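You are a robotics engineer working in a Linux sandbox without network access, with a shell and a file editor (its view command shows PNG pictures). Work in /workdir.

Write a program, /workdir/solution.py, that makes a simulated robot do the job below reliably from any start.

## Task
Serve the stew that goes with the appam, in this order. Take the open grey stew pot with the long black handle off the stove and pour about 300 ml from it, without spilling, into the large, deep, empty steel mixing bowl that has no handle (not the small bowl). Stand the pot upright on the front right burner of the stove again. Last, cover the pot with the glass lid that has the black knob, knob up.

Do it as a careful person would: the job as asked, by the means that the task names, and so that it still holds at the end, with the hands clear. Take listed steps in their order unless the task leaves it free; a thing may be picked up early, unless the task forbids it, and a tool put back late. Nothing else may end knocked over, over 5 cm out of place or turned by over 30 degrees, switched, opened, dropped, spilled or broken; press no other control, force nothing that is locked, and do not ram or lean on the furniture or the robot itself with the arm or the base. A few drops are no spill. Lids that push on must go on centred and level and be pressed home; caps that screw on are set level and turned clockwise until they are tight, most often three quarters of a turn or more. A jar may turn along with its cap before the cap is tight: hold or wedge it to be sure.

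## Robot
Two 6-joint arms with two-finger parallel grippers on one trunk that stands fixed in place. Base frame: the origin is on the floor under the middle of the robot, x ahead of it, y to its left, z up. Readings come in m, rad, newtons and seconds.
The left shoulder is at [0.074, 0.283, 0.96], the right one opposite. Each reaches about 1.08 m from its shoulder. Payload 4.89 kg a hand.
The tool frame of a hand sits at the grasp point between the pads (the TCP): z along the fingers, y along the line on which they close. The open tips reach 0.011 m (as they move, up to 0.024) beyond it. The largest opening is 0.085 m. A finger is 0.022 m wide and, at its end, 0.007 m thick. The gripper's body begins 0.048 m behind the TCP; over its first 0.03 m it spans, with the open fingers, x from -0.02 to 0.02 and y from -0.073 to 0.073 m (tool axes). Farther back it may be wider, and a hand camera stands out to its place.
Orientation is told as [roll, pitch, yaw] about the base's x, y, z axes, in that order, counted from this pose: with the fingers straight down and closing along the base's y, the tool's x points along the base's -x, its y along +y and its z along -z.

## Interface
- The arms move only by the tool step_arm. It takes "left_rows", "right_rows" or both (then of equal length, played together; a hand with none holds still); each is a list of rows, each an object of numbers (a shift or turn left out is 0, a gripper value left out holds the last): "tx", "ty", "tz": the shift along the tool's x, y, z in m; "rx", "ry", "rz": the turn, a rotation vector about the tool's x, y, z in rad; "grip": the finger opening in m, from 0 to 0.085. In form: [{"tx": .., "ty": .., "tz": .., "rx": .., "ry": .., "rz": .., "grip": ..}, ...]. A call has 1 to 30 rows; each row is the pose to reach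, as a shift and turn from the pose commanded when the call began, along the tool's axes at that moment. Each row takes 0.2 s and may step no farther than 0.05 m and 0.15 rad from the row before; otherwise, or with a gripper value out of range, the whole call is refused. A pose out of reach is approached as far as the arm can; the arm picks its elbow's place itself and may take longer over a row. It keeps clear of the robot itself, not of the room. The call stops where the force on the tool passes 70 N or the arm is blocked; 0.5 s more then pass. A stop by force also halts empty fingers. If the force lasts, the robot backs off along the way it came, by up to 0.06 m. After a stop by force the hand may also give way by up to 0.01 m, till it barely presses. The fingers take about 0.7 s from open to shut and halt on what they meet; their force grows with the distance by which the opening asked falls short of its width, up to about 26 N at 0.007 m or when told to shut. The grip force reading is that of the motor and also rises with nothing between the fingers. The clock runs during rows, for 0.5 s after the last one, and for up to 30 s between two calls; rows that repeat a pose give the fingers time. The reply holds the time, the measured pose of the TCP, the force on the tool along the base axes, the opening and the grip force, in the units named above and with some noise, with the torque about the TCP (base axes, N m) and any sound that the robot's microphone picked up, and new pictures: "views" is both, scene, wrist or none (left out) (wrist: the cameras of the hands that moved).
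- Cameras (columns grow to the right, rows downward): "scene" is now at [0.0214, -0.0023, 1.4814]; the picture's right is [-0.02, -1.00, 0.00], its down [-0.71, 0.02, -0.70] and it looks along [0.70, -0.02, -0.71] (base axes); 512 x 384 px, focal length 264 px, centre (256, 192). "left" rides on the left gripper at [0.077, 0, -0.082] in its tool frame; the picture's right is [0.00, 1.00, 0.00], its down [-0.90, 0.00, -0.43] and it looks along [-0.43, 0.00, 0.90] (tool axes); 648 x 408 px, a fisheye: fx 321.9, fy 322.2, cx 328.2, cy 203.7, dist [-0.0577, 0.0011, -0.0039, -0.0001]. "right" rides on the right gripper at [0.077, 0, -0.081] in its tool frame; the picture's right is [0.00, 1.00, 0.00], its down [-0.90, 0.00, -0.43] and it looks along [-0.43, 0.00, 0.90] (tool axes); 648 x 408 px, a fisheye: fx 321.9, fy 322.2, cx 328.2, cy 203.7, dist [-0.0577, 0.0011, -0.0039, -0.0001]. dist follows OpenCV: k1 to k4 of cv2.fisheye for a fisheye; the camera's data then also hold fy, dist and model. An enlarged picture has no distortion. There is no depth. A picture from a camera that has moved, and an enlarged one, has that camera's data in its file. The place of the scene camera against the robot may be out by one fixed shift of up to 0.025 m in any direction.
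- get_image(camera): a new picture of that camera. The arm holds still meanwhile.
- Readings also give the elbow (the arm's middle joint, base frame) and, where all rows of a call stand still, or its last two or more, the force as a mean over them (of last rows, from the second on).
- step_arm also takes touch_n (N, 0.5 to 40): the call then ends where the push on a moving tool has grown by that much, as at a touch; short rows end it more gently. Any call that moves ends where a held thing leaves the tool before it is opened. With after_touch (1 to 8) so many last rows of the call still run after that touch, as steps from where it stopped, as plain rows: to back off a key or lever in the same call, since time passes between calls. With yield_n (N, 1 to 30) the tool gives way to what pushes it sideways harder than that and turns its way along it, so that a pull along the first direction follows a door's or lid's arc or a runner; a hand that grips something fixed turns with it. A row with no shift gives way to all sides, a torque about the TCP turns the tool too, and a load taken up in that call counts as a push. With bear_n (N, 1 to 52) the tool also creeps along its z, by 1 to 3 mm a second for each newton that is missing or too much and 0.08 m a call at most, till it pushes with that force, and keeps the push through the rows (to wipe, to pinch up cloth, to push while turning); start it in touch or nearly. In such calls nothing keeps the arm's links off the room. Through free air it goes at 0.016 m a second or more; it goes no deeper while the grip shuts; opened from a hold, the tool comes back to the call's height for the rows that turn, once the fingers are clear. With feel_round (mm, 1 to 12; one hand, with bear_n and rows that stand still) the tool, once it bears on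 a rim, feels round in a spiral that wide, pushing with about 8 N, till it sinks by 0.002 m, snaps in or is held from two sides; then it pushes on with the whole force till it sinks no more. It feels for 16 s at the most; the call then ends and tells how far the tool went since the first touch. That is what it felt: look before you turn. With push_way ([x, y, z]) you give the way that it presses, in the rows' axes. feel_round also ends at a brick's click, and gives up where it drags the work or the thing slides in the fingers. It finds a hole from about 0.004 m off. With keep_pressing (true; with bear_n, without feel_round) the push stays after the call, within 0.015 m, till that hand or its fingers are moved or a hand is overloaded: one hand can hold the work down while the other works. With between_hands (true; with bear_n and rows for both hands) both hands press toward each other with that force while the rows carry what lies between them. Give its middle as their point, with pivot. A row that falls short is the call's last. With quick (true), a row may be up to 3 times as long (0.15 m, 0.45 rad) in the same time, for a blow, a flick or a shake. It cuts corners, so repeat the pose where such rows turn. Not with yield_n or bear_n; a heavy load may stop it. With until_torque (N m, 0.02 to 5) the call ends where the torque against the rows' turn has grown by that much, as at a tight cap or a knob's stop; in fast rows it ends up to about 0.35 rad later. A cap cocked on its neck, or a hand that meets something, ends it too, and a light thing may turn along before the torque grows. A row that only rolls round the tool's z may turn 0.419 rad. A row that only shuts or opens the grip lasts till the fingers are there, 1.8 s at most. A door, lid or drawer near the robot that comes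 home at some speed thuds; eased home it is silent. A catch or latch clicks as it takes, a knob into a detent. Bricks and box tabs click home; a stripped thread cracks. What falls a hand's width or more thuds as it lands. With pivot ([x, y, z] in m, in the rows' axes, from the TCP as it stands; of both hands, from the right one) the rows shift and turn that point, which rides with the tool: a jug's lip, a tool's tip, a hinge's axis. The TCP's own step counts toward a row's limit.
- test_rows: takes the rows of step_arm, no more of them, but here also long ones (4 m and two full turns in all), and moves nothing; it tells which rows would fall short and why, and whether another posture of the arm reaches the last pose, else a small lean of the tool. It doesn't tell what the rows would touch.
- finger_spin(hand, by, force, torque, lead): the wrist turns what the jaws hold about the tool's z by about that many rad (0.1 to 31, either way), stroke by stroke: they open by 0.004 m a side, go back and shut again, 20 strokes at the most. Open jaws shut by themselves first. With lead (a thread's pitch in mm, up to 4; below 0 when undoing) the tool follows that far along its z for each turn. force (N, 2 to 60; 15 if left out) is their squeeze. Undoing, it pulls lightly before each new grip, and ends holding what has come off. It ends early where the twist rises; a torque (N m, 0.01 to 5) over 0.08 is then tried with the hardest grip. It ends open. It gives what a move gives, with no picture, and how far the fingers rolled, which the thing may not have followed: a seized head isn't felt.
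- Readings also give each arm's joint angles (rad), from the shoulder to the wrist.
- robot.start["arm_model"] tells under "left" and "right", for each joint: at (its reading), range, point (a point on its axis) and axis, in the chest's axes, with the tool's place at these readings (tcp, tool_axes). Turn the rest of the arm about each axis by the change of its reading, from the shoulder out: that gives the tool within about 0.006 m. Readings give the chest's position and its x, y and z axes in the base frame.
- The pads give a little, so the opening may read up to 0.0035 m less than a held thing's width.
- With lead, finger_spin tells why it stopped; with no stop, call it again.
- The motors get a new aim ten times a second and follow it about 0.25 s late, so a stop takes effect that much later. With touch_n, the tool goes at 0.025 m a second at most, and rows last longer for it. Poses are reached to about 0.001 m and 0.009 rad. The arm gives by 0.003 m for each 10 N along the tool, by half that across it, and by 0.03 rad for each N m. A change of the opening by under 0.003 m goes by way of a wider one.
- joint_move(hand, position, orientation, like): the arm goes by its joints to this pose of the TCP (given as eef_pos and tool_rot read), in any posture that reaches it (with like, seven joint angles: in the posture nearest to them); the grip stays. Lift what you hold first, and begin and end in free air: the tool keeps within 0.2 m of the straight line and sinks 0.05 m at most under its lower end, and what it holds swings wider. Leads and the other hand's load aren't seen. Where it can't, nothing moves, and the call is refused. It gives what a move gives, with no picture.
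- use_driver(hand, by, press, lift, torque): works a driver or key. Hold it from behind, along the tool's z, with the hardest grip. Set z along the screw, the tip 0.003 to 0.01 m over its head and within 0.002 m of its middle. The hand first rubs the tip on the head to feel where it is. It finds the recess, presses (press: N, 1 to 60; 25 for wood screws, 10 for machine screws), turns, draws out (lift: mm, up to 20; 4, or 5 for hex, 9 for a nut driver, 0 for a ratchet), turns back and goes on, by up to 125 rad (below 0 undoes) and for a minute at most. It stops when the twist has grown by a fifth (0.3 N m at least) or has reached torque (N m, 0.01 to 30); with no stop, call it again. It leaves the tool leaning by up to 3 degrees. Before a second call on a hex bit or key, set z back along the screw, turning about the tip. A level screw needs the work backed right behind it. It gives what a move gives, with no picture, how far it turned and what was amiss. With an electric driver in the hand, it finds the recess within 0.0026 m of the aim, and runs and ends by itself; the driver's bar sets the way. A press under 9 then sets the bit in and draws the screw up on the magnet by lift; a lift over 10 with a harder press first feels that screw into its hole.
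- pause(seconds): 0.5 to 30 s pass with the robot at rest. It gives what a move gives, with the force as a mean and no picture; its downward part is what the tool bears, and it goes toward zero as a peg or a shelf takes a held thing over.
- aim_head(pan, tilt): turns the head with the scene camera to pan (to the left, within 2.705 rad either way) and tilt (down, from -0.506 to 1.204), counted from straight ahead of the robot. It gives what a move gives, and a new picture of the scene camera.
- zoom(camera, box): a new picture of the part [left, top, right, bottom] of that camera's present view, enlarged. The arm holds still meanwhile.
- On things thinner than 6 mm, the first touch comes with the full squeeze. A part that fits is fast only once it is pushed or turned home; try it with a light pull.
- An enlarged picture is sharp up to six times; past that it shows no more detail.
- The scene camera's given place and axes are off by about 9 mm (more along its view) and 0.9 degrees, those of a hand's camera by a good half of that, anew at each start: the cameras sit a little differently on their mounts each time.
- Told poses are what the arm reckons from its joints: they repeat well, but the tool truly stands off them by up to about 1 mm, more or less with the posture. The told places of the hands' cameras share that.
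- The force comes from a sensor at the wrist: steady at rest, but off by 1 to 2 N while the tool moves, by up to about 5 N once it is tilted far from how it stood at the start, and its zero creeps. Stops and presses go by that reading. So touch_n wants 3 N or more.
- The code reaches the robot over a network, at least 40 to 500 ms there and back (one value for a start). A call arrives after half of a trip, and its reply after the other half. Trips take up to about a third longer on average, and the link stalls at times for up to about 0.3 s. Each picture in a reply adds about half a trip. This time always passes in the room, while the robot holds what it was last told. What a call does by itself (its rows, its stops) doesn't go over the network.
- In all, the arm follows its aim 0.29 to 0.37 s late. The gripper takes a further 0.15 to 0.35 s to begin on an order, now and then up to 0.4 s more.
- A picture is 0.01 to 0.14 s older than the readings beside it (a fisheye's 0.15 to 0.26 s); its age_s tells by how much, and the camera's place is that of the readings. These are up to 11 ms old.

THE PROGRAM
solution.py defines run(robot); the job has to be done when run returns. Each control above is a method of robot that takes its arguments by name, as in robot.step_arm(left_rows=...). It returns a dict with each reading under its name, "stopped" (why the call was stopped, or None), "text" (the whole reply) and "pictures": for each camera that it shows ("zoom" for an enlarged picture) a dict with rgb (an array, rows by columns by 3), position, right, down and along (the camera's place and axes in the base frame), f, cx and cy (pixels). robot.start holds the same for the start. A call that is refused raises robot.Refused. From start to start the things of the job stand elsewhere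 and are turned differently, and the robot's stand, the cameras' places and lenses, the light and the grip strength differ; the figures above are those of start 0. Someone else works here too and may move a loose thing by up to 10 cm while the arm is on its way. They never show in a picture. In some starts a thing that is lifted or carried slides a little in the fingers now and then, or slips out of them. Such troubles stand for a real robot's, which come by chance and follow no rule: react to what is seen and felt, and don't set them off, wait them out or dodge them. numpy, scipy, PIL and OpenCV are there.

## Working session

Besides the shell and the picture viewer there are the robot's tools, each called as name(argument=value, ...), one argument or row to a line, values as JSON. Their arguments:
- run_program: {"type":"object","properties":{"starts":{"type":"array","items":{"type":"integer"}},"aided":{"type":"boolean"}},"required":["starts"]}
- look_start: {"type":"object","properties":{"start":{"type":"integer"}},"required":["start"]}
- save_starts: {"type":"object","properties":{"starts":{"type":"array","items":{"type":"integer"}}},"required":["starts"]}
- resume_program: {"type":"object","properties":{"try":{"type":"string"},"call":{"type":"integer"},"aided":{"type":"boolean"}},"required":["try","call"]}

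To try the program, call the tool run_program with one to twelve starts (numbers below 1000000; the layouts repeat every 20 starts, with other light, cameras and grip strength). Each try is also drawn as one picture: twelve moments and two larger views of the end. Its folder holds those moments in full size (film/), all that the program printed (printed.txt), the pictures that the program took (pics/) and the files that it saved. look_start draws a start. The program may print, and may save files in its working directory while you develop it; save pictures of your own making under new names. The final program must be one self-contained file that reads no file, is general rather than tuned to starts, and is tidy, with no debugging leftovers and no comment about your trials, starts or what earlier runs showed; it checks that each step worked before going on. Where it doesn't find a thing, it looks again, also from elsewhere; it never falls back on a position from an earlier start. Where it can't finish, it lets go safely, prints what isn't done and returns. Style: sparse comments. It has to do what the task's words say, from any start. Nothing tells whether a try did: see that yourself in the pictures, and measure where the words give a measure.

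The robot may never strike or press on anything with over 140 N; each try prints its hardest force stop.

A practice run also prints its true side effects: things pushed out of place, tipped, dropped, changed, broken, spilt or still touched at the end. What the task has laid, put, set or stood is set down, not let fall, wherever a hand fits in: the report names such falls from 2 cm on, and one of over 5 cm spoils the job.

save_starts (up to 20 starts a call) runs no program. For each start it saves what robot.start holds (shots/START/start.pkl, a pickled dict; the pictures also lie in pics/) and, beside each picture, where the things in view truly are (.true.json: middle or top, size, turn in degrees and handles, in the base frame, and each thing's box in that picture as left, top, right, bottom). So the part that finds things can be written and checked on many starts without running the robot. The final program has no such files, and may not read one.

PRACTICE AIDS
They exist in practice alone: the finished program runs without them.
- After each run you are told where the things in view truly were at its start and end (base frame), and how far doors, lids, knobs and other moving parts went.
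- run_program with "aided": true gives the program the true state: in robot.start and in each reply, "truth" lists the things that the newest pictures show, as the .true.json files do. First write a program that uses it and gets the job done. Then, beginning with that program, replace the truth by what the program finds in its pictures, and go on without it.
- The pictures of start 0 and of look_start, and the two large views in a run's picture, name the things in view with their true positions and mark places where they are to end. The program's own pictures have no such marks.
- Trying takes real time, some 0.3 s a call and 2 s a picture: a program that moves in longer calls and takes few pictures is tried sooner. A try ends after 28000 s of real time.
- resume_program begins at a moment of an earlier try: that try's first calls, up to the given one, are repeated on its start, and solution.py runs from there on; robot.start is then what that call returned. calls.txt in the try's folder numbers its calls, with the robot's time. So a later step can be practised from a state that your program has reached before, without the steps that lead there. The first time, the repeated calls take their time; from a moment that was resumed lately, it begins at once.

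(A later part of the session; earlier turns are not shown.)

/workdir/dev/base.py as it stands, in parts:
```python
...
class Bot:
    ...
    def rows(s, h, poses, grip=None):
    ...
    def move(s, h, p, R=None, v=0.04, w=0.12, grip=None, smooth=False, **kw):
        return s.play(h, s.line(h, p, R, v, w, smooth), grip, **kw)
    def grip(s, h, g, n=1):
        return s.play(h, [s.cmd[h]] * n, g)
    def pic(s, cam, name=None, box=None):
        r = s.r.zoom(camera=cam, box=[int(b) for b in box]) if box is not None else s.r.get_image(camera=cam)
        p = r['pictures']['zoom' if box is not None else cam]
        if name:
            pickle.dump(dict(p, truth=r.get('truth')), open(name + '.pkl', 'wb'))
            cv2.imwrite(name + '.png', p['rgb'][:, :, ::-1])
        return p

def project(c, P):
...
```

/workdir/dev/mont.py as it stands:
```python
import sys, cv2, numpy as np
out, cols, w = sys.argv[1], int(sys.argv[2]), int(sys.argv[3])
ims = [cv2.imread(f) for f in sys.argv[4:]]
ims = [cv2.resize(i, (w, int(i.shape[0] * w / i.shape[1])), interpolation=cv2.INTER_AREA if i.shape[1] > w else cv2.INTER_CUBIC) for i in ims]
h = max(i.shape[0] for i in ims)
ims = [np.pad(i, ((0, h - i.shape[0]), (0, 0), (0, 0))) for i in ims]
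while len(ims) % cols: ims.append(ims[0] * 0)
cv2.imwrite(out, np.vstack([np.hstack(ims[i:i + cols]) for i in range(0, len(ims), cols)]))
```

View /workdir/pics/a.png

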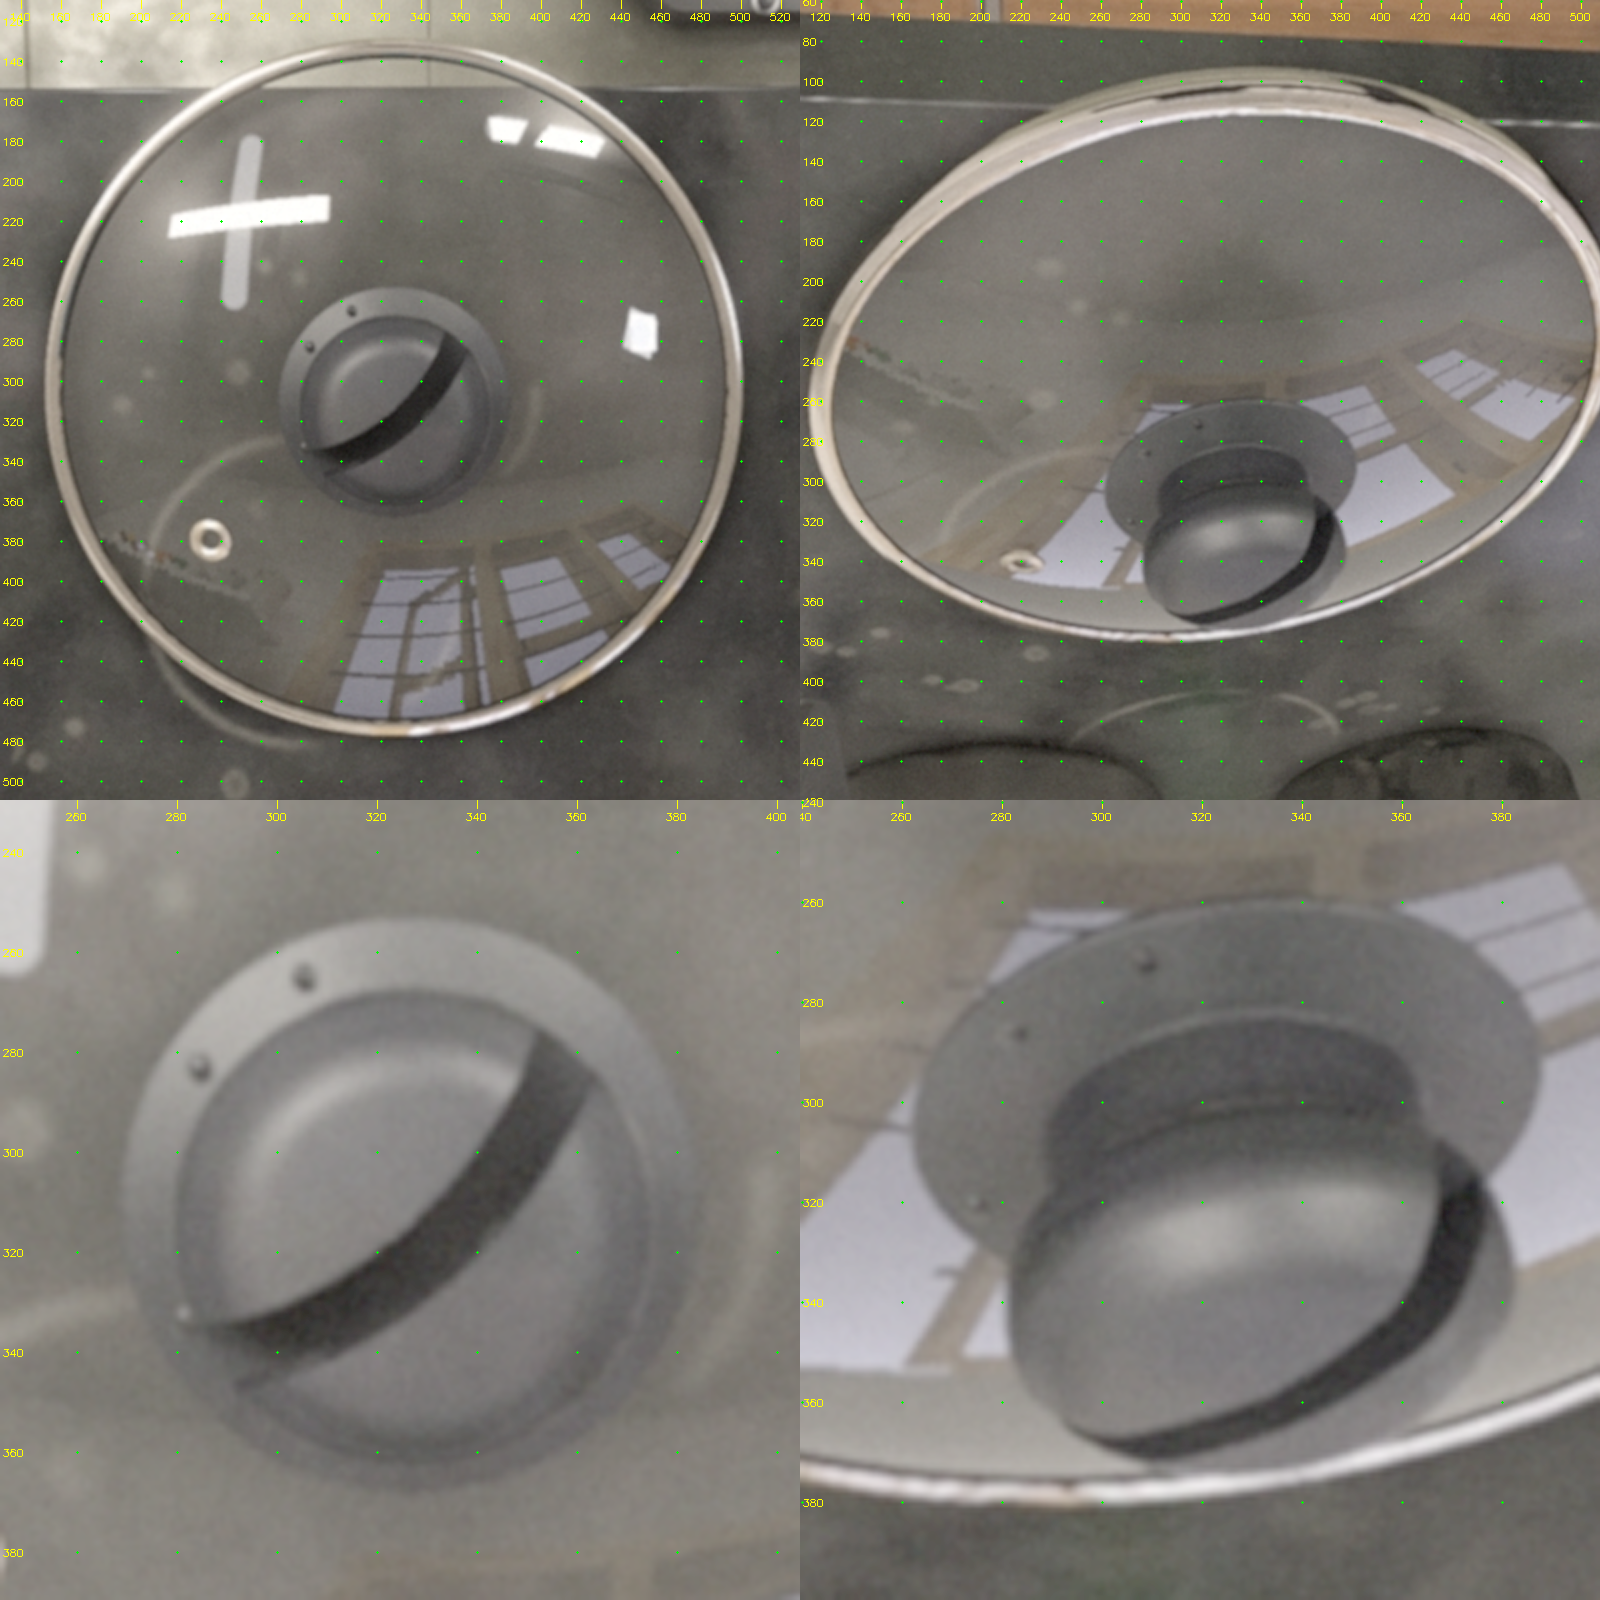

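```bash
cd /workdir; cat >> dev/base.py <<'EOF'

np.set_printoptions(precision=4, suppress=True, linewidth=170)
def show(b, h, tag='', truth=False):
    r = b.last
    print(tag, 't', r['clock'], 'pos', r[h + '_eef_pos'], 'rot', r[h + '_tool_rot'], 'F', r[h + '_contact_force'], 'M', r[h + '_moment'], 'open', r[h + '_opening'], r[h + '_finger_force'], [l for l in r['text'].split('\n') if 'sound' in l.lower() or 'hear' in l.lower()])
    if truth:
        t = b.r.get_image(camera='scene').get('truth') or []
        for x in t:
            if x['name'] in ('stew pot',) or len(x) > 7: print('    ', x)

def frame(z, y):
    z = np.asarray(z, float); z = z / np.linalg.norm(z)
    y = np.asarray(y, float); y = y - z * (y @ z); y /= np.linalg.norm(y)
    return np.array([np.cross(y, z), y, z]).T
UP = np.array([0, 0, 1.0])
EOF
cat > dev/e2.py <<'EOF'
def run(robot):
    b = Bot(robot)
    b.move('right', [0.35, -0.4, 1.25])
    robot.aim_head(pan=0.3, tilt=0.65)
    C = np.array([0.777, 0.343, 0]); a = np.radians(146.4); d = np.array([np.cos(a), np.sin(a), 0]); s = np.cross(UP, -d)
    th = np.radians(40)
    z = -d * np.cos(th) - UP * np.sin(th)
    R = frame(z, s)
    p = C + d * 0.12 + UP * 1.012
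    b.move('left', p - 0.12 * z + 0.05 * UP, R, grip=0.06)
    b.move('left', p - 0.06 * z, R)
    b.pic('left', 'pre')
    b.last = robot.pause(seconds=1); show(b, 'left', 'pre')
    b.move('left', p, R, v=0.01, touch_n=5)
    show(b, 'left', 'at')
    b.grip('left', 0, 2)
    b.last = robot.pause(seconds=1); show(b, 'left', 'grip', True)
    for k in range(10):
        b.move('left', p + UP * 0.004 * (k + 1), v=0.002)
        b.last = robot.pause(seconds=0.5); show(b, 'left', f'up{k}', True)
    c = b.pic('scene'); u = project(c, [0.72, 0.38, 1.02])
    b.pic('scene', 'held', [u[0] - 64, u[1] - 48, u[0] + 64, u[1] + 48])
    b.pic('left', 'heldl')
    b.move('left', p, v=0.004)
    show(b, 'left', 'down', True)
    b.grip('left', 0.06)
    b.move('left', p - 0.1 * z)
EOF
cat dev/base.py dev/e2.py > solution.py
```

```text
(no output)
```

run_program(
  starts=[0],
  aided=true,
)

```text
start 0: the program ran to its end; ended at 66 s after 47 calls; force stops 0; side effects: none; picture: runs/003_start0/film.png
truly, at the start (base frame, m): stew pot middle [0.743, 0.354, 0.985], turned -90.0 degrees; steel mixing bowl middle [0.545, 0.046, 0.847], turned 88.0 degrees; large glass lid middle [0.531, -0.365, 0.829], turned -78.0 degrees; front right burner knob middle [0.616, 0.34, 0.854], turned to 0.0 degrees (shut 0.0, open 150.0)
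truly, at the end (base frame, m): stew pot middle [0.741, 0.357, 0.985], turned -89.0 degrees; steel mixing bowl middle [0.545, 0.046, 0.847], turned 88.0 degrees; large glass lid middle [0.531, -0.365, 0.829], turned -78.0 degrees; back right burner knob middle [0.616, 0.46, 0.854], turned to 0.0 degrees (shut 0.0, open 150.0); front right burner knob middle [0.616, 0.34, 0.854], turned to 0.0 degrees (shut 0.0, open 150.0); back left burner knob middle [0.616, 0.59, 0.854], turned to 150.0 degrees (shut 0.0, open 150.0); burner head middle [0.792, 0.35, 0.909], turned 48.0 degrees; pan support middle [0.795, 0.349, 0.917], turned -44.0 degrees; fluted dinner plate middle [0.758, 0.721, 0.949], turned -90.0 degrees; appam pancake middle [0.756, 0.725, 0.948]; front left burner knob middle [0.616, 0.71, 0.854], turned to 0.0 degrees (shut 0.0, open 150.0); pan support middle [0.792, 0.7, 0.916], turned -70.0 degrees
truly, parts that move: front right burner knob turns from 0 (shut) to 150 (open) degrees: 0 at the start, 0 to 0 on the way, 0 at the end; back right burner knob turns from 0 (shut) to 150 (open) degrees: 0 at the start, 0 to 0 on the way, 0 at the end; back left burner knob turns from 0 (shut) to 150 (open) degrees: 150 at the start, 150 to 150 on the way, 150 at the end; front left burner knob turns from 0 (shut) to 150 (open) degrees: 0 at the start, 0 to 0 on the way, 0 at the end
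entre': [0.616, 0.71, 0.854], 'handles': [[0.607, 0.71, 0.854]], 'moves': 'turns', 'axis': [-1.0, 0.0, 0.0], 'pivot': [0.628, 0.71, 0.854], 'now': 0.0, 'shut_open': [0.0, 150.0]}
up9 t 55.1 pos [0.6777, 0.4091, 1.0495] rot [0.005, -0.861, -0.585] F [-2.8, 1.2, -10.5] M [0.29, 0.11, 0.17] open 0.0309 25.5 []
     {'name': 'stew pot', 'centre': [0.738, 0.358, 1.0], 'size': [0.208, 0.254, 0.092], 'yaw': -89.0, 'tilt': 9, 'foot_top_z': [0.928, 1.071]}
     {'name': 'back right burner knob', 'centre': [0.616, 0.46, 0.854], 'handles': [[0.607, 0.46, 0.854]], 'moves': 'turns', 'axis': [-1.0, 0.0, 0.0], 'pivot': [0.628, 0.46, 0.854], 'now': 0.0, 'shut_open': [0.0, 150.0]}
     {'name': 'front right burner knob', 'centre': [0.616, 0.34, 0.854], 'handles': [[0.607, 0.34, 0.854]], 'moves': 'turns', 'axis': [-1.0, 0.0, 0.0], 'pivot': [0.628, 0.34, 0.854], 'now': 0.0, 'shut_open': [0.0, 150.0]}
     {'name': 'back left burner knob', 'centre': [0.616, 0.59, 0.854], 'handles': [[0.607, 0.59, 0.854]], 'moves': 'turns', 'axis': [-1.0, 0.0, 0.0], 'pivot': [0.628, 0.59, 0.854], 'now': 150.0, 'shut_open': [0.0, 150.0]}
     {'name': 'front left burner knob', 'centre': [0.616, 0.71, 0.854], 'handles': [[0.607, 0.71, 0.854]], 'moves': 'turns', 'axis': [-1.0, 0.0, 0.0], 'pivot': [0.628, 0.71, 0.854], 'now': 0.0, 'shut_open': [0.0, 150.0]}
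down t 60.8 pos [0.6752, 0.411, 1.0208] rot [0.012, -0.883, -0.591] F [-12.4, 5.7, 14.8] M [-0.12, -0.21, 0.2] open 0.0309 25.7 []
     {'name': 'stew pot', 'centre': [0.739, 0.357, 0.985], 'size': [0.208, 0.254, 0.092], 'yaw': -89.0, 'tilt': 2, 'foot_top_z': [0.932, 1.037]}
     {'name': 'back right burner knob', 'centre': [0.616, 0.46, 0.854], 'handles': [[0.607, 0.46, 0.854]], 'moves': 'turns', 'axis': [-1.0, 0.0, 0.0], 'pivot': [0.628, 0.46, 0.854], 'now': 0.0, 'shut_open': [0.0, 150.0]}
     {'name': 'front right burner knob', 'centre': [0.616, 0.34, 0.854], 'handles': [[0.607, 0.34, 0.854]], 'moves': 'turns', 'axis': [-1.0, 0.0, 0.0], 'pivot': [0.628, 0.34, 0.854], 'now': 0.0, 'shut_open': [0.0, 150.0]}
     {'name': 'back left burner knob', 'centre': [0.616, 0.59, 0.854], 'handles': [[0.607, 0.59, 0.854]], 'moves': 'turns', 'axis': [-1.0, 0.0, 0.0], 'pivot': [0.628, 0.59, 0.854], 'now': 150.0, 'shut_open': [0.0, 150.0]}
     {'name': 'front left burner knob', 'centre': [0.616, 0.71, 0.854], 'handles': [[0.607, 0.71, 0.854]], 'moves': 'turns', 'axis': [-1.0, 0.0, 0.0], 'pivot': [0.628, 0.71, 0.854], 'now': 0.0, 'shut_open': [0.0, 150.0]}
```

```bash
cd /workdir/runs/003_start0; grep -v knob printed.txt | cut -c1-200; python3 /workdir/dev/mont.py /workdir/pics/a.png 2 700 held.png heldl.png; sed -i "s/if x\['name'\] in ('stew pot',) or len(x) > 7: print('    ', x)/if x['name'] in ('stew pot',): print('    ', x['centre'], x['yaw'], x['tilt'], x['foot_top_z'], {k: v for k, v in x.items() if k not in ('name', 'centre', 'size', 'yaw', 'tilt', 'foot_top_z')})/" /workdir/dev/base.py
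```

```text
pre t 11.8 pos [0.6387, 0.4347, 1.0509] rot [0.002, -0.873, -0.585] F [-3.7, 1.0, 0.3] M [-0.03, -0.27, 0.11] open 0.0605 0.0 []
at t 15.2 pos [0.6771, 0.4095, 1.012] rot [0.002, -0.873, -0.585] F [-4.4, 0.8, 0.6] M [-0.02, -0.28, 0.18] open 0.0605 0.0 []
grip t 19.2 pos [0.677, 0.4098, 1.012] rot [0.0, -0.873, -0.584] F [-4.5, 0.6, 1.5] M [0.01, -0.17, 0.13] open 0.032 25.0 []
     {'name': 'stew pot', 'centre': [0.743, 0.354, 0.985], 'size': [0.208, 0.254, 0.092], 'yaw': -89.0, 'tilt': 2, 'foot_top_z': [0.936, 1.034]}
up0 t 22.9 pos [0.6777, 0.4094, 1.0141] rot [0.003, -0.871, -0.588] F [-3.2, 0.2, -8.3] M [0.04, -0.18, -0.02] open 0.032 25.6 []
     {'name': 'stew pot', 'centre': [0.743, 0.354, 0.986], 'size': [0.208, 0.254, 0.092], 'yaw': -89.0, 'tilt': 1, 'foot_top_z': [0.938, 1.034]}
up1 t 26.4 pos [0.6786, 0.4089, 1.0179] rot [0.002, -0.871, -0.588] F [-1.9, -1.2, -9.4] M [0.05, -0.22, 0.02] open 0.032 25.1 []
     {'name': 'stew pot', 'centre': [0.743, 0.354, 0.987], 'size': [0.208, 0.254, 0.092], 'yaw': -90.0, 'tilt': 1, 'foot_top_z': [0.94, 1.035]}
up2 t 30.1 pos [0.6786, 0.4086, 1.0214] rot [0.003, -0.869, -0.588] F [-1.3, -1.3, -10.3] M [0.06, -0.18, 0.03] open 0.0316 25.2 []
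     {'name': 'stew pot', 'centre': [0.743, 0.354, 0.989], 'size': [0.208, 0.254, 0.092], 'yaw': -90.0, 'tilt': 2, 'foot_top_z': [0.939, 1.039]}
up3 t 33.6 pos [0.6785, 0.4087, 1.0253] rot [0.003, -0.871, -0.588] F [-1.4, -1.3, -9.9] M [0.07, -0.16, 0.02] open 0.0316 25.6 []
     {'name': 'stew pot', 'centre': [0.742, 0.355, 0.99], 'size': [0.208, 0.254, 0.092], 'yaw': -90.0, 'tilt': 3, 'foot_top_z': [0.937, 1.043]}
up4 t 37.2 pos [0.6782, 0.4084, 1.0288] rot [0.0, -0.866, -0.586] F [-0.7, -2.1, -11.1] M [0.17, -0.03, 0.02] open 0.0309 25.8 []
     {'name': 'stew pot', 'centre': [0.741, 0.355, 0.991], 'size': [0.208, 0.254, 0.092], 'yaw': -90.0, 'tilt': 3, 'foot_top_z': [0.936, 1.047]}
up5 t 40.7 pos [0.6782, 0.4089, 1.0332] rot [0.004, -0.861, -0.586] F [-2.3, -0.7, -11.1] M [0.3, 0.07, 0.15] open 0.0309 25.4 []
     {'name': 'stew pot', 'centre': [0.741, 0.356, 0.993], 'size': [0.208, 0.254, 0.092], 'yaw': -89.0, 'tilt': 5, 'foot_top_z': [0.934, 1.052]}
up6 t 44.4 pos [0.6788, 0.4086, 1.0366] rot [0.002, -0.857, -0.585] F [-1.9, -0.7, -12.4] M [0.31, 0.17, 0.11] open 0.0309 25.9 []
     {'name': 'stew pot', 'centre': [0.741, 0.356, 0.995], 'size': [0.208, 0.254, 0.092], 'yaw': -89.0, 'tilt': 6, 'foot_top_z': [0.933, 1.057]}
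up7 t 47.9 pos [0.6785, 0.4089, 1.0418] rot [0.002, -0.862, -0.586] F [-2.2, -0.6, -11.2] M [0.23, 0.03, 0.08] open 0.0309 25.8 []
     {'name': 'stew pot', 'centre': [0.74, 0.357, 0.997], 'size': [0.208, 0.254, 0.092], 'yaw': -90.0, 'tilt': 7, 'foot_top_z': [0.932, 1.062]}
up8 t 51.5 pos [0.678, 0.409, 1.0454] rot [0.002, -0.859, -0.586] F [-3.1, -0.1, -11.3] M [0.25, 0.09, 0.11] open 0.0309 26.0 []
     {'name': 'stew pot', 'centre': [0.739, 0.357, 0.998], 'size': [0.208, 0.254, 0.092], 'yaw': -90.0, 'tilt': 8, 'foot_top_z': [0.93, 1.066]}
up9 t 55.1 pos [0.6777, 0.4091, 1.0495] rot [0.005, -0.861, -0.585] F [-2.8, 1.2, -10.5] M [0.29, 0.11, 0.17] open 0.0309 25.5 []
     {'name': 'stew pot', 'centre': [0.738, 0.358, 1.0], 'size': [0.208, 0.254, 0.092], 'yaw': -89.0, 'tilt': 9, 'foot_top_z': [0.928, 1.071]}
down t 60.8 pos [0.6752, 0.411, 1.0208] rot [0.012, -0.883, -0.591] F [-12.4, 5.7, 14.8] M [-0.12, -0.21, 0.2] open 0.0309 25.7 []
     {'name': 'stew pot', 'centre': [0.739, 0.357, 0.985], 'size': [0.208, 0.254, 0.092], 'yaw': -89.0, 'tilt': 2, 'foot_top_z': [0.932, 1.037]}
```

View /workdir/pics/a.png

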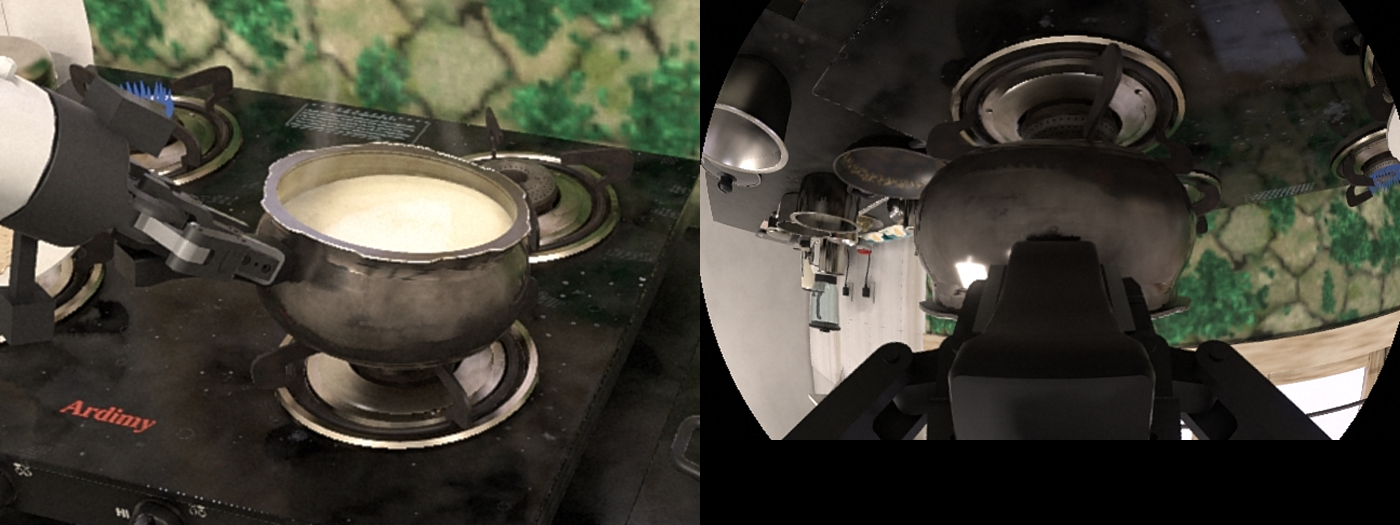

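```bash
cd /workdir; cat > dev/e3.py <<'EOF'
def run(robot):
    b = Bot(robot)
    b.move('right', [0.35, -0.4, 1.25])
    robot.aim_head(pan=0.3, tilt=0.65)
    C = np.array([0.777, 0.343, 0]); a = np.radians(146.4); d = np.array([np.cos(a), np.sin(a), 0]); s = np.cross(UP, -d)
    th = np.radians(5)
    z = -d * np.cos(th) - UP * np.sin(th)
    for sg in (1, -1):
        R = frame(z, sg * UP)
        p = C + d * 0.148 + UP * 1.017
        print(sg, robot.test_rows(left_rows=b.rows('left', [(p - 0.08 * z + 0.1 * UP, R), (p - 0.08 * z, R), (p, R)]))['text'])
    R = frame(z, UP)
    b.move('left', p - 0.08 * z + 0.15 * UP, R, grip=0.06)
    print(b.last['text'])
    b.move('left', p - 0.08 * z, R)
    b.pic('left', 'pre')
    b.last = robot.pause(seconds=1); show(b, 'left', 'pre')
    b.move('left', p, R, v=0.01, touch_n=5)
    show(b, 'left', 'at')
    b.grip('left', 0, 2)
    b.last = robot.pause(seconds=1); show(b, 'left', 'grip', True)
    print(b.last['text'])
    for k in range(10):
        b.move('left', p + UP * 0.005 * (k + 1), v=0.002)
        b.last = robot.pause(seconds=0.5); show(b, 'left', f'up{k}', True)
    c = b.pic('scene'); u = project(c, [0.72, 0.38, 1.02])
    b.pic('scene', 'held', [u[0] - 64, u[1] - 48, u[0] + 64, u[1] + 48])
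    b.pic('left', 'heldl')
    b.move('left', p, v=0.004)
    show(b, 'left', 'down', True)
    b.grip('left', 0.06)
    b.move('left', p - 0.1 * z)
EOF
cat dev/base.py dev/e3.py > solution.py
```

```text
(no output)
```

run_program(
  starts=[0],
  aided=true,
)

```text
start 0: the program ran to its end; ended at 70 s after 49 calls; force stops 0; side effects: none; picture: runs/004_start0/film.png
truly, at the start (base frame, m): stew pot middle [0.743, 0.354, 0.985], turned -90.0 degrees; steel mixing bowl middle [0.545, 0.046, 0.847], turned 88.0 degrees; large glass lid middle [0.531, -0.365, 0.829], turned -78.0 degrees; front right burner knob middle [0.616, 0.34, 0.854], turned to 0.0 degrees (shut 0.0, open 150.0)
truly, at the end (base frame, m): stew pot middle [0.746, 0.353, 0.985], turned -90.0 degrees; steel mixing bowl middle [0.545, 0.046, 0.847], turned 88.0 degrees; large glass lid middle [0.531, -0.365, 0.829], turned -78.0 degrees; back right burner knob middle [0.616, 0.46, 0.854], turned to 0.0 degrees (shut 0.0, open 150.0); back left burner knob middle [0.616, 0.59, 0.854], turned to 150.0 degrees (shut 0.0, open 150.0); front right burner knob middle [0.616, 0.34, 0.854], turned to 0.0 degrees (shut 0.0, open 150.0); burner head middle [0.792, 0.35, 0.909], turned 48.0 degrees; pan support middle [0.795, 0.348, 0.917], turned -44.0 degrees; front left burner knob middle [0.616, 0.71, 0.854], turned to 0.0 degrees (shut 0.0, open 150.0); fluted dinner plate middle [0.758, 0.721, 0.949], turned -90.0 degrees; appam pancake middle [0.756, 0.725, 0.948]; pan support middle [0.792, 0.7, 0.916], turned -70.0 degrees; burner head middle [0.792, 0.7, 0.909], turned -30.0 degrees
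truly, parts that move: front right burner knob turns from 0 (shut) to 150 (open) degrees: 0 at the start, 0 to 0 on the way, 0 at the end; back right burner knob turns from 0 (shut) to 150 (open) degrees: 0 at the start, 0 to 0 on the way, 0 at the end; back left burner knob turns from 0 (shut) to 150 (open) degrees: 150 at the start, 150 to 150 on the way, 150 at the end; front left burner knob turns from 0 (shut) to 150 (open) degrees: 0 at the start, 0 to 0 on the way, 0 at the end
 0.561, 1.3131]
right_eef_pos: [0.3499, -0.3996, 1.2501]
right_tool_rot: [0.0, 0.0, 0.0]
right_contact_force: [0.3, -0.2, 0.0]
right_mean force: [0.44, -0.27, -0.16]
right_moment: [0.02, 0.05, 0.01]
right_opening: 0.0853
right_finger_force: 0.0
right_joint angles: [-0.408, -0.492, 0.0, 1.649, 1.157, 1.571, -0.41]
right_elbow: [-0.1219, -0.334, 1.3341]
chest position: [0.0003, 0.0001, 0.9601]
chest axes: [[1.0, 0.0, -0.0001], [0.0, 1.0, -0.0001], [0.0001, 0.0001, 1.0]]
head pan, tilt: [0.302, 0.649]
up0 t 26.9 pos [0.6546, 0.4248, 1.0203] rot [1.475, 0.002, -2.159] F [-6.4, 0.4, -6.8] M [0.23, 0.22, 0.2] open 0.0218 26.0 []
     [0.743, 0.354, 0.986] -91.0 0 [0.94, 1.033] {}
up1 t 30.5 pos [0.6544, 0.4241, 1.025] rot [1.466, 0.001, -2.157] F [-4.0, -0.2, -9.7] M [0.48, 0.44, 0.26] open 0.0221 26.2 []
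     [0.743, 0.354, 0.989] -90.0 2 [0.939, 1.039] {}
up2 t 34.1 pos [0.6547, 0.4243, 1.029] rot [1.459, 0.001, -2.157] F [-5.0, 0.0, -10.5] M [0.55, 0.55, 0.33] open 0.0221 26.1 []
     [0.742, 0.354, 0.991] -91.0 3 [0.937, 1.044] {}
up3 t 37.6 pos [0.6548, 0.4232, 1.0324] rot [1.444, 0.003, -2.156] F [-3.8, 0.0, -13.7] M [0.99, 1.19, 0.36] open 0.0221 25.6 []
     [0.742, 0.354, 0.992] -90.0 4 [0.936, 1.049] {}
up4 t 41.1 pos [0.654, 0.4236, 1.0379] rot [1.444, 0.002, -2.159] F [-4.2, 0.4, -13.6] M [0.98, 1.21, 0.28] open 0.0231 25.0 []
     [0.741, 0.354, 0.994] -91.0 5 [0.934, 1.055] {}
up5 t 44.7 pos [0.6542, 0.4232, 1.0425] rot [1.442, 0.002, -2.159] F [-4.3, 0.5, -14.5] M [1.01, 1.23, 0.27] open 0.0248 25.0 []
     [0.74, 0.354, 0.996] -91.0 7 [0.932, 1.061] {}
up6 t 48.3 pos [0.6543, 0.4233, 1.0474] rot [1.443, 0.002, -2.161] F [-4.1, 0.1, -13.8] M [0.93, 1.06, 0.27] open 0.0265 23.9 []
     [0.74, 0.355, 0.999] -91.0 8 [0.93, 1.067] {}
up7 t 51.9 pos [0.6548, 0.4234, 1.0532] rot [1.443, 0.002, -2.161] F [-5.4, 0.5, -13.8] M [0.96, 1.17, 0.32] open 0.0286 23.5 []
     [0.739, 0.355, 1.001] -91.0 10 [0.928, 1.074] {}
up8 t 55.5 pos [0.6545, 0.4236, 1.0581] rot [1.445, 0.002, -2.161] F [-4.8, 0.6, -13.5] M [0.92, 1.14, 0.25] open 0.0299 23.2 []
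     [0.738, 0.356, 1.003] -91.0 11 [0.926, 1.08] {}
up9 t 59.0 pos [0.6544, 0.4231, 1.0626] rot [1.438, 0.003, -2.157] F [-5.4, 1.1, -14.6] M [1.09, 1.28, 0.44] open 0.0309 22.7 []
     [0.737, 0.356, 1.004] -91.0 13 [0.924, 1.085] {}
down t 64.9 pos [0.6522, 0.4266, 1.0186] rot [1.487, -0.007, -2.156] F [-11.3, 5.7, 3.5] M [-0.1, 0.45, 0.38] open 0.0207 25.7 []
     [0.746, 0.353, 0.986] -90.0 1 [0.938, 1.033] {}
```

```bash
cd /workdir/runs/004_start0; cat printed.txt | grep -v -e ^right -e ^chest | cut -c1-300; python3 /workdir/dev/mont.py /workdir/pics/a.png 3 600 pre.png held.png heldl.png
```

```text
1 every row is in reach
-1 every row is in reach
clock: 10.9
left_eef_pos: [0.5869, 0.469, 1.1739]
left_tool_rot: [1.484, 0.0, -2.152]
left_contact_force: [-6.7, 1.0, 1.5]
left_moment: [0.18, 0.12, 0.32]
left_opening: 0.0605
left_finger_force: 0.1
left_joint angles: [-0.876, 0.003, 0.0, 2.323, 3.241, 0.143, -2.224]
left_elbow: [0.0669, 0.4171, 1.3851]
left joints allow a turn about the tool's z of: [0.873, -5.236]
head pan, tilt: [0.302, 0.649]
pre t 15.1 pos [0.5867, 0.4686, 1.0247] rot [1.484, 0.0, -2.157] F [-6.1, 1.2, 1.7] M [0.17, 0.19, 0.26] open 0.0605 0.0 []
at t 19.3 pos [0.6541, 0.4253, 1.0176] rot [1.484, 0.002, -2.157] F [-7.0, 0.8, 1.5] M [0.15, 0.13, 0.4] open 0.0605 0.2 []
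grip t 23.3 pos [0.6538, 0.4255, 1.017] rot [1.48, -0.01, -2.156] F [-6.9, 1.9, 1.6] M [-0.16, 0.42, 0.35] open 0.0221 25.8 []
     [0.743, 0.354, 0.985] -90.0 2 [0.937, 1.034] {}
clock: 23.3
left_eef_pos: [0.6538, 0.4255, 1.017]
left_tool_rot: [1.48, -0.01, -2.156]
left_contact_force: [-6.9, 1.9, 1.6]
left_mean force: [-6.72, 2.24, 1.45]
left_moment: [-0.16, 0.42, 0.35]
left_opening: 0.0221
left_finger_force: 25.8
left_joint angles: [-0.667, 0.592, 0.0, 2.213, 4.095, 0.332, -1.827]
left_elbow: [0.2501, 0.561, 1.3131]
head pan, tilt: [0.302, 0.649]
up0 t 26.9 pos [0.6546, 0.4248, 1.0203] rot [1.475, 0.002, -2.159] F [-6.4, 0.4, -6.8] M [0.23, 0.22, 0.2] open 0.0218 26.0 []
     [0.743, 0.354, 0.986] -91.0 0 [0.94, 1.033] {}
up1 t 30.5 pos [0.6544, 0.4241, 1.025] rot [1.466, 0.001, -2.157] F [-4.0, -0.2, -9.7] M [0.48, 0.44, 0.26] open 0.0221 26.2 []
     [0.743, 0.354, 0.989] -90.0 2 [0.939, 1.039] {}
up2 t 34.1 pos [0.6547, 0.4243, 1.029] rot [1.459, 0.001, -2.157] F [-5.0, 0.0, -10.5] M [0.55, 0.55, 0.33] open 0.0221 26.1 []
     [0.742, 0.354, 0.991] -91.0 3 [0.937, 1.044] {}
up3 t 37.6 pos [0.6548, 0.4232, 1.0324] rot [1.444, 0.003, -2.156] F [-3.8, 0.0, -13.7] M [0.99, 1.19, 0.36] open 0.0221 25.6 []
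     [0.742, 0.354, 0.992] -90.0 4 [0.936, 1.049] {}
up4 t 41.1 pos [0.654, 0.4236, 1.0379] rot [1.444, 0.002, -2.159] F [-4.2, 0.4, -13.6] M [0.98, 1.21, 0.28] open 0.0231 25.0 []
     [0.741, 0.354, 0.994] -91.0 5 [0.934, 1.055] {}
up5 t 44.7 pos [0.6542, 0.4232, 1.0425] rot [1.442, 0.002, -2.159] F [-4.3, 0.5, -14.5] M [1.01, 1.23, 0.27] open 0.0248 25.0 []
     [0.74, 0.354, 0.996] -91.0 7 [0.932, 1.061] {}
up6 t 48.3 pos [0.6543, 0.4233, 1.0474] rot [1.443, 0.002, -2.161] F [-4.1, 0.1, -13.8] M [0.93, 1.06, 0.27] open 0.0265 23.9 []
     [0.74, 0.355, 0.999] -91.0 8 [0.93, 1.067] {}
up7 t 51.9 pos [0.6548, 0.4234, 1.0532] rot [1.443, 0.002, -2.161] F [-5.4, 0.5, -13.8] M [0.96, 1.17, 0.32] open 0.0286 23.5 []
     [0.739, 0.355, 1.001] -91.0 10 [0.928, 1.074] {}
up8 t 55.5 pos [0.6545, 0.4236, 1.0581] rot [1.445, 0.002, -2.161] F [-4.8, 0.6, -13.5] M [0.92, 1.14, 0.25] open 0.0299 23.2 []
     [0.738, 0.356, 1.003] -91.0 11 [0.926, 1.08] {}
up9 t 59.0 pos [0.6544, 0.4231, 1.0626] rot [1.438, 0.003, -2.157] F [-5.4, 1.1, -14.6] M [1.09, 1.28, 0.44] open 0.0309 22.7 []
     [0.737, 0.356, 1.004] -91.0 13 [0.924, 1.085] {}
down t 64.9 pos [0.6522, 0.4266, 1.0186] rot [1.487, -0.007, -2.156] F [-11.3, 5.7, 3.5] M [-0.1, 0.45, 0.38] open 0.0207 25.7 []
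     [0.746, 0.353, 0.986] -90.0 1 [0.938, 1.033] {}
```

View /workdir/pics/a.png

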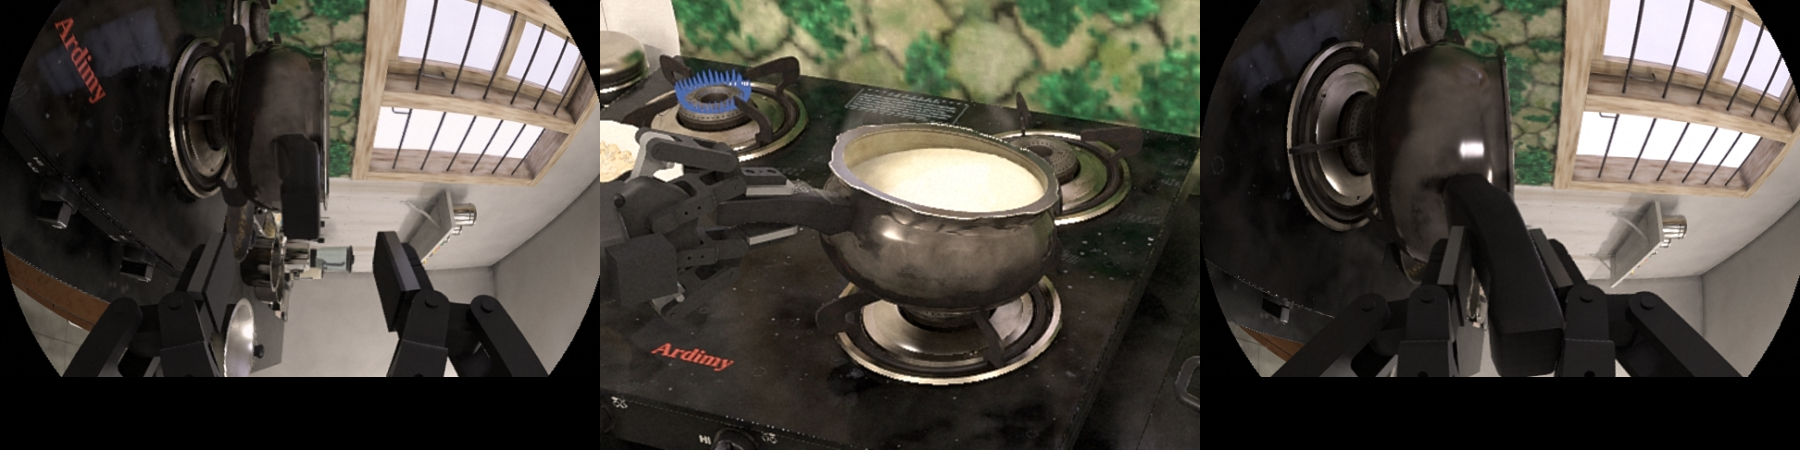

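```bash
cd /workdir; cat > dev/e4.py <<'EOF'
def run(robot):
    b = Bot(robot)
    b.move('right', [0.35, -0.4, 1.25])
    robot.aim_head(pan=0.3, tilt=0.65)
    C = np.array([0.777, 0.343, 0]); a = np.radians(146.4); d = np.array([np.cos(a), np.sin(a), 0]); z = np.cross(UP, -d)
    ph = np.radians(45)
    y = d * np.cos(ph) + UP * np.sin(ph)
    R = frame(z, y)
    if R[2, 0] < 0: R = frame(z, -y)
    print(R)
    p = C + d * 0.152 + UP * 1.016
    print(robot.test_rows(left_rows=b.rows('left', [(p - 0.08 * z + 0.1 * UP, R), (p - 0.08 * z, R), (p, R)]))['text'])
    b.move('left', p - 0.08 * z + 0.15 * UP, R, grip=0.08)
    print(b.last['text'])
    b.move('left', p - 0.06 * z, R)
    b.pic('left', 'pre')
    b.last = robot.pause(seconds=1); show(b, 'left', 'pre')
    b.move('left', p, R, v=0.01, touch_n=5)
    show(b, 'left', 'at')
    b.pic('left', 'at')
    b.grip('left', 0, 2)
    b.last = robot.pause(seconds=1); show(b, 'left', 'grip', True)
    print(b.last['text'])
    for k in range(8):
        b.move('left', p + UP * 0.005 * (k + 1), v=0.002)
        b.last = robot.pause(seconds=0.5); show(b, 'left', f'up{k}', True)
    c = b.pic('scene'); u = project(c, [0.72, 0.38, 1.02])
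    b.pic('scene', 'held', [u[0] - 64, u[1] - 48, u[0] + 64, u[1] + 48])
    b.pic('left', 'heldl')
    b.last = robot.pause(seconds=20); show(b, 'left', 'wait', True)
    b.move('left', p, v=0.004)
    show(b, 'left', 'down', True)
    b.grip('left', 0.08)
    b.move('left', p - 0.1 * z)
EOF
cat dev/base.py dev/e4.py > solution.py
```

```text
(no output)
```

run_program(
  starts=[0],
  aided=true,
)

```text
start 0: the program ran to its end; ended at 80 s after 45 calls; force stops 0; side effects: none; picture: runs/005_start0/film.png
truly, at the start (base frame, m): stew pot middle [0.743, 0.354, 0.985], turned -90.0 degrees; steel mixing bowl middle [0.545, 0.046, 0.847], turned 88.0 degrees; large glass lid middle [0.531, -0.365, 0.829], turned -78.0 degrees; front right burner knob middle [0.616, 0.34, 0.854], turned to 0.0 degrees (shut 0.0, open 150.0)
truly, at the end (base frame, m): stew pot middle [0.743, 0.354, 0.985], turned -90.0 degrees; steel mixing bowl middle [0.545, 0.046, 0.847], turned 88.0 degrees; front right burner top [0.792, 0.35, 0.941], turned -90.0 degrees; large glass lid middle [0.531, -0.365, 0.829], turned -78.0 degrees; front right burner knob middle [0.616, 0.34, 0.854], turned to 0.0 degrees (shut 0.0, open 150.0); pan support middle [0.792, 0.35, 0.917], turned -44.0 degrees; burner head middle [0.792, 0.35, 0.909], turned 48.0 degrees; back right burner knob middle [0.616, 0.46, 0.854], turned to 0.0 degrees (shut 0.0, open 150.0)
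truly, parts that move: front right burner knob turns from 0 (shut) to 150 (open) degrees: 0 at the start, 0 to 0 on the way, 0 at the end; back right burner knob turns from 0 (shut) to 150 (open) degrees: 0 at the start, 0 to 0 on the way, 0 at the end; back left burner knob turns from 0 (shut) to 150 (open) degrees: 150 at the start, 150 to 150 on the way, 150 at the end
-2.993]
left_contact_force: [1.5, 0.3, 1.7]
left_mean force: [1.51, 0.09, 1.73]
left_moment: [-0.31, 0.1, 0.11]
left_opening: 0.0
left_finger_force: 17.7
left_joint angles: [0.323, 0.284, 0.0, 1.58, 1.014, 2.943, -1.084]
left_elbow: [0.1709, 0.3751, 1.368]
right_eef_pos: [0.35, -0.3996, 1.2501]
right_tool_rot: [0.0, 0.0, 0.0]
right_contact_force: [0.2, 0.0, -0.2]
right_mean force: [0.25, 0.13, -0.24]
right_moment: [0.0, 0.03, 0.0]
right_opening: 0.0853
right_finger_force: 0.1
right_joint angles: [-0.408, -0.492, 0.0, 1.649, 1.157, 1.571, -0.408]
right_elbow: [-0.1221, -0.3341, 1.3338]
chest position: [0.0002, 0.0, 0.9601]
chest axes: [[1.0, 0.0, 0.0], [0.0, 1.0, 0.0], [0.0, 0.0, 1.0]]
head pan, tilt: [0.298, 0.648]
up0 t 23.9 pos [0.5891, 0.3519, 1.1528] rot [-1.225, 1.176, -2.993] F [1.4, 0.0, 1.3] M [-0.24, 0.08, 0.09] open 0.0 18.6 []
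     [0.743, 0.354, 0.985] -90.0 2 [0.936, 1.034] {}
up1 t 27.4 pos [0.5865, 0.3533, 1.1569] rot [-1.225, 1.176, -2.993] F [1.5, 0.4, 0.9] M [-0.21, 0.08, 0.1] open 0.0 18.1 []
     [0.743, 0.354, 0.985] -90.0 2 [0.936, 1.034] {}
up2 t 30.9 pos [0.585, 0.3539, 1.1619] rot [-1.225, 1.176, -2.993] F [1.4, 0.1, 1.1] M [-0.21, 0.06, 0.09] open 0.0 18.4 []
     [0.743, 0.354, 0.985] -90.0 2 [0.936, 1.034] {}
up3 t 34.5 pos [0.5825, 0.3554, 1.1657] rot [-1.225, 1.176, -2.993] F [1.5, 0.1, 0.9] M [-0.19, 0.07, 0.11] open 0.0 18.1 []
     [0.743, 0.354, 0.985] -90.0 2 [0.936, 1.034] {}
up4 t 38.1 pos [0.5813, 0.3559, 1.171] rot [-1.225, 1.176, -2.993] F [1.9, 0.4, 1.2] M [-0.22, 0.08, 0.15] open 0.0 18.5 []
     [0.743, 0.354, 0.985] -90.0 2 [0.936, 1.034] {}
up5 t 41.7 pos [0.5794, 0.3565, 1.175] rot [-1.225, 1.176, -2.993] F [1.8, 0.2, 1.4] M [-0.24, 0.1, 0.14] open 0.0 18.2 []
     [0.743, 0.354, 0.985] -90.0 2 [0.936, 1.034] {}
up6 t 45.2 pos [0.5776, 0.3579, 1.1798] rot [-1.225, 1.176, -2.993] F [1.4, 0.0, 1.2] M [-0.23, 0.1, 0.07] open 0.0 18.3 []
     [0.743, 0.354, 0.985] -90.0 2 [0.936, 1.034] {}
up7 t 48.6 pos [0.5754, 0.3581, 1.1838] rot [-1.225, 1.176, -2.993] F [1.1, 0.7, 1.6] M [-0.29, 0.08, 0.03] open 0.0 18.5 []
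     [0.743, 0.354, 0.985] -90.0 2 [0.936, 1.034] {}
wait t 71.9 pos [0.5754, 0.3581, 1.1838] rot [-1.225, 1.176, -2.993] F [1.3, 0.2, 1.5] M [-0.26, 0.1, 0.06] open 0.0 18.8 []
     [0.743, 0.354, 0.985] -90.0 2 [0.936, 1.034] {}
down t 75.7 pos [0.5908, 0.3519, 1.1475] rot [-1.227, 1.176, -2.995] F [1.1, 0.3, 1.4] M [-0.27, 0.09, 0.04] open 0.0 18.2 []
     [0.743, 0.354, 0.985] -90.0 2 [0.936, 1.034] {}
```

```bash
cd /workdir/runs/005_start0; cat printed.txt | grep -v -e ^right -e ^chest | head -32| cut -c1-300; python3 /workdir/dev/mont.py /workdir/pics/a.png 2 700 pre.png at.png held.png heldl.png
```

```text
[[ 0.589   0.589   0.5534]
 [-0.3913 -0.3913  0.8329]
 [ 0.7071 -0.7071 -0.    ]]
left hand would fall short: row 1, 2, 3 (row 1: the arm would meet the robot's body; short by 0.042 m and 0.611 rad; another posture of the arm reaches the last pose)
clock: 10.7
left_eef_pos: [0.5749, 0.3536, 1.1842]
left_tool_rot: [-1.227, 1.175, -2.997]
left_contact_force: [1.3, -0.4, 1.2]
left_moment: [-0.21, 0.06, 0.09]
left_opening: 0.0802
left_finger_force: 0.1
left_joint angles: [0.328, 0.232, 0.0, 1.548, 0.913, 2.939, -1.066]
left_elbow: [0.1509, 0.3821, 1.3741]
left hand out of reach, approached as far as the arm can: row 22 (row 22: the arm would meet the robot's body; short by 0.009 m and 0.157 rad)
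left joints allow a turn about the tool's z of: [0.0, -1.396]
head pan, tilt: [0.298, 0.648]
pre t 14.5 pos [0.5904, 0.3514, 1.1479] rot [-1.225, 1.176, -2.993] F [1.8, 0.0, 1.6] M [-0.28, 0.09, 0.15] open 0.0802 0.0 []
at t 15.7 pos [0.5904, 0.3514, 1.1479] rot [-1.225, 1.176, -2.993] F [1.5, 0.2, 1.5] M [-0.28, 0.08, 0.1] open 0.0802 0.1 []
grip t 20.4 pos [0.5904, 0.3514, 1.1479] rot [-1.225, 1.176, -2.993] F [1.5, 0.3, 1.7] M [-0.31, 0.1, 0.11] open 0.0 17.7 []
     [0.743, 0.354, 0.985] -90.0 2 [0.936, 1.034] {}
clock: 20.4
left_eef_pos: [0.5904, 0.3514, 1.1479]
left_tool_rot: [-1.225, 1.176, -2.993]
left_contact_force: [1.5, 0.3, 1.7]
left_mean force: [1.51, 0.09, 1.73]
left_moment: [-0.31, 0.1, 0.11]
left_opening: 0.0
left_finger_force: 17.7
left_joint angles: [0.323, 0.284, 0.0, 1.58, 1.014, 2.943, -1.084]
left_elbow: [0.1709, 0.3751, 1.368]
head pan, tilt: [0.298, 0.648]
up0 t 23.9 pos [0.5891, 0.3519, 1.1528] rot [-1.225, 1.176, -2.993] F [1.4, 0.0, 1.3] M [-0.24, 0.08, 0.09] open 0.0 18.6 []
```

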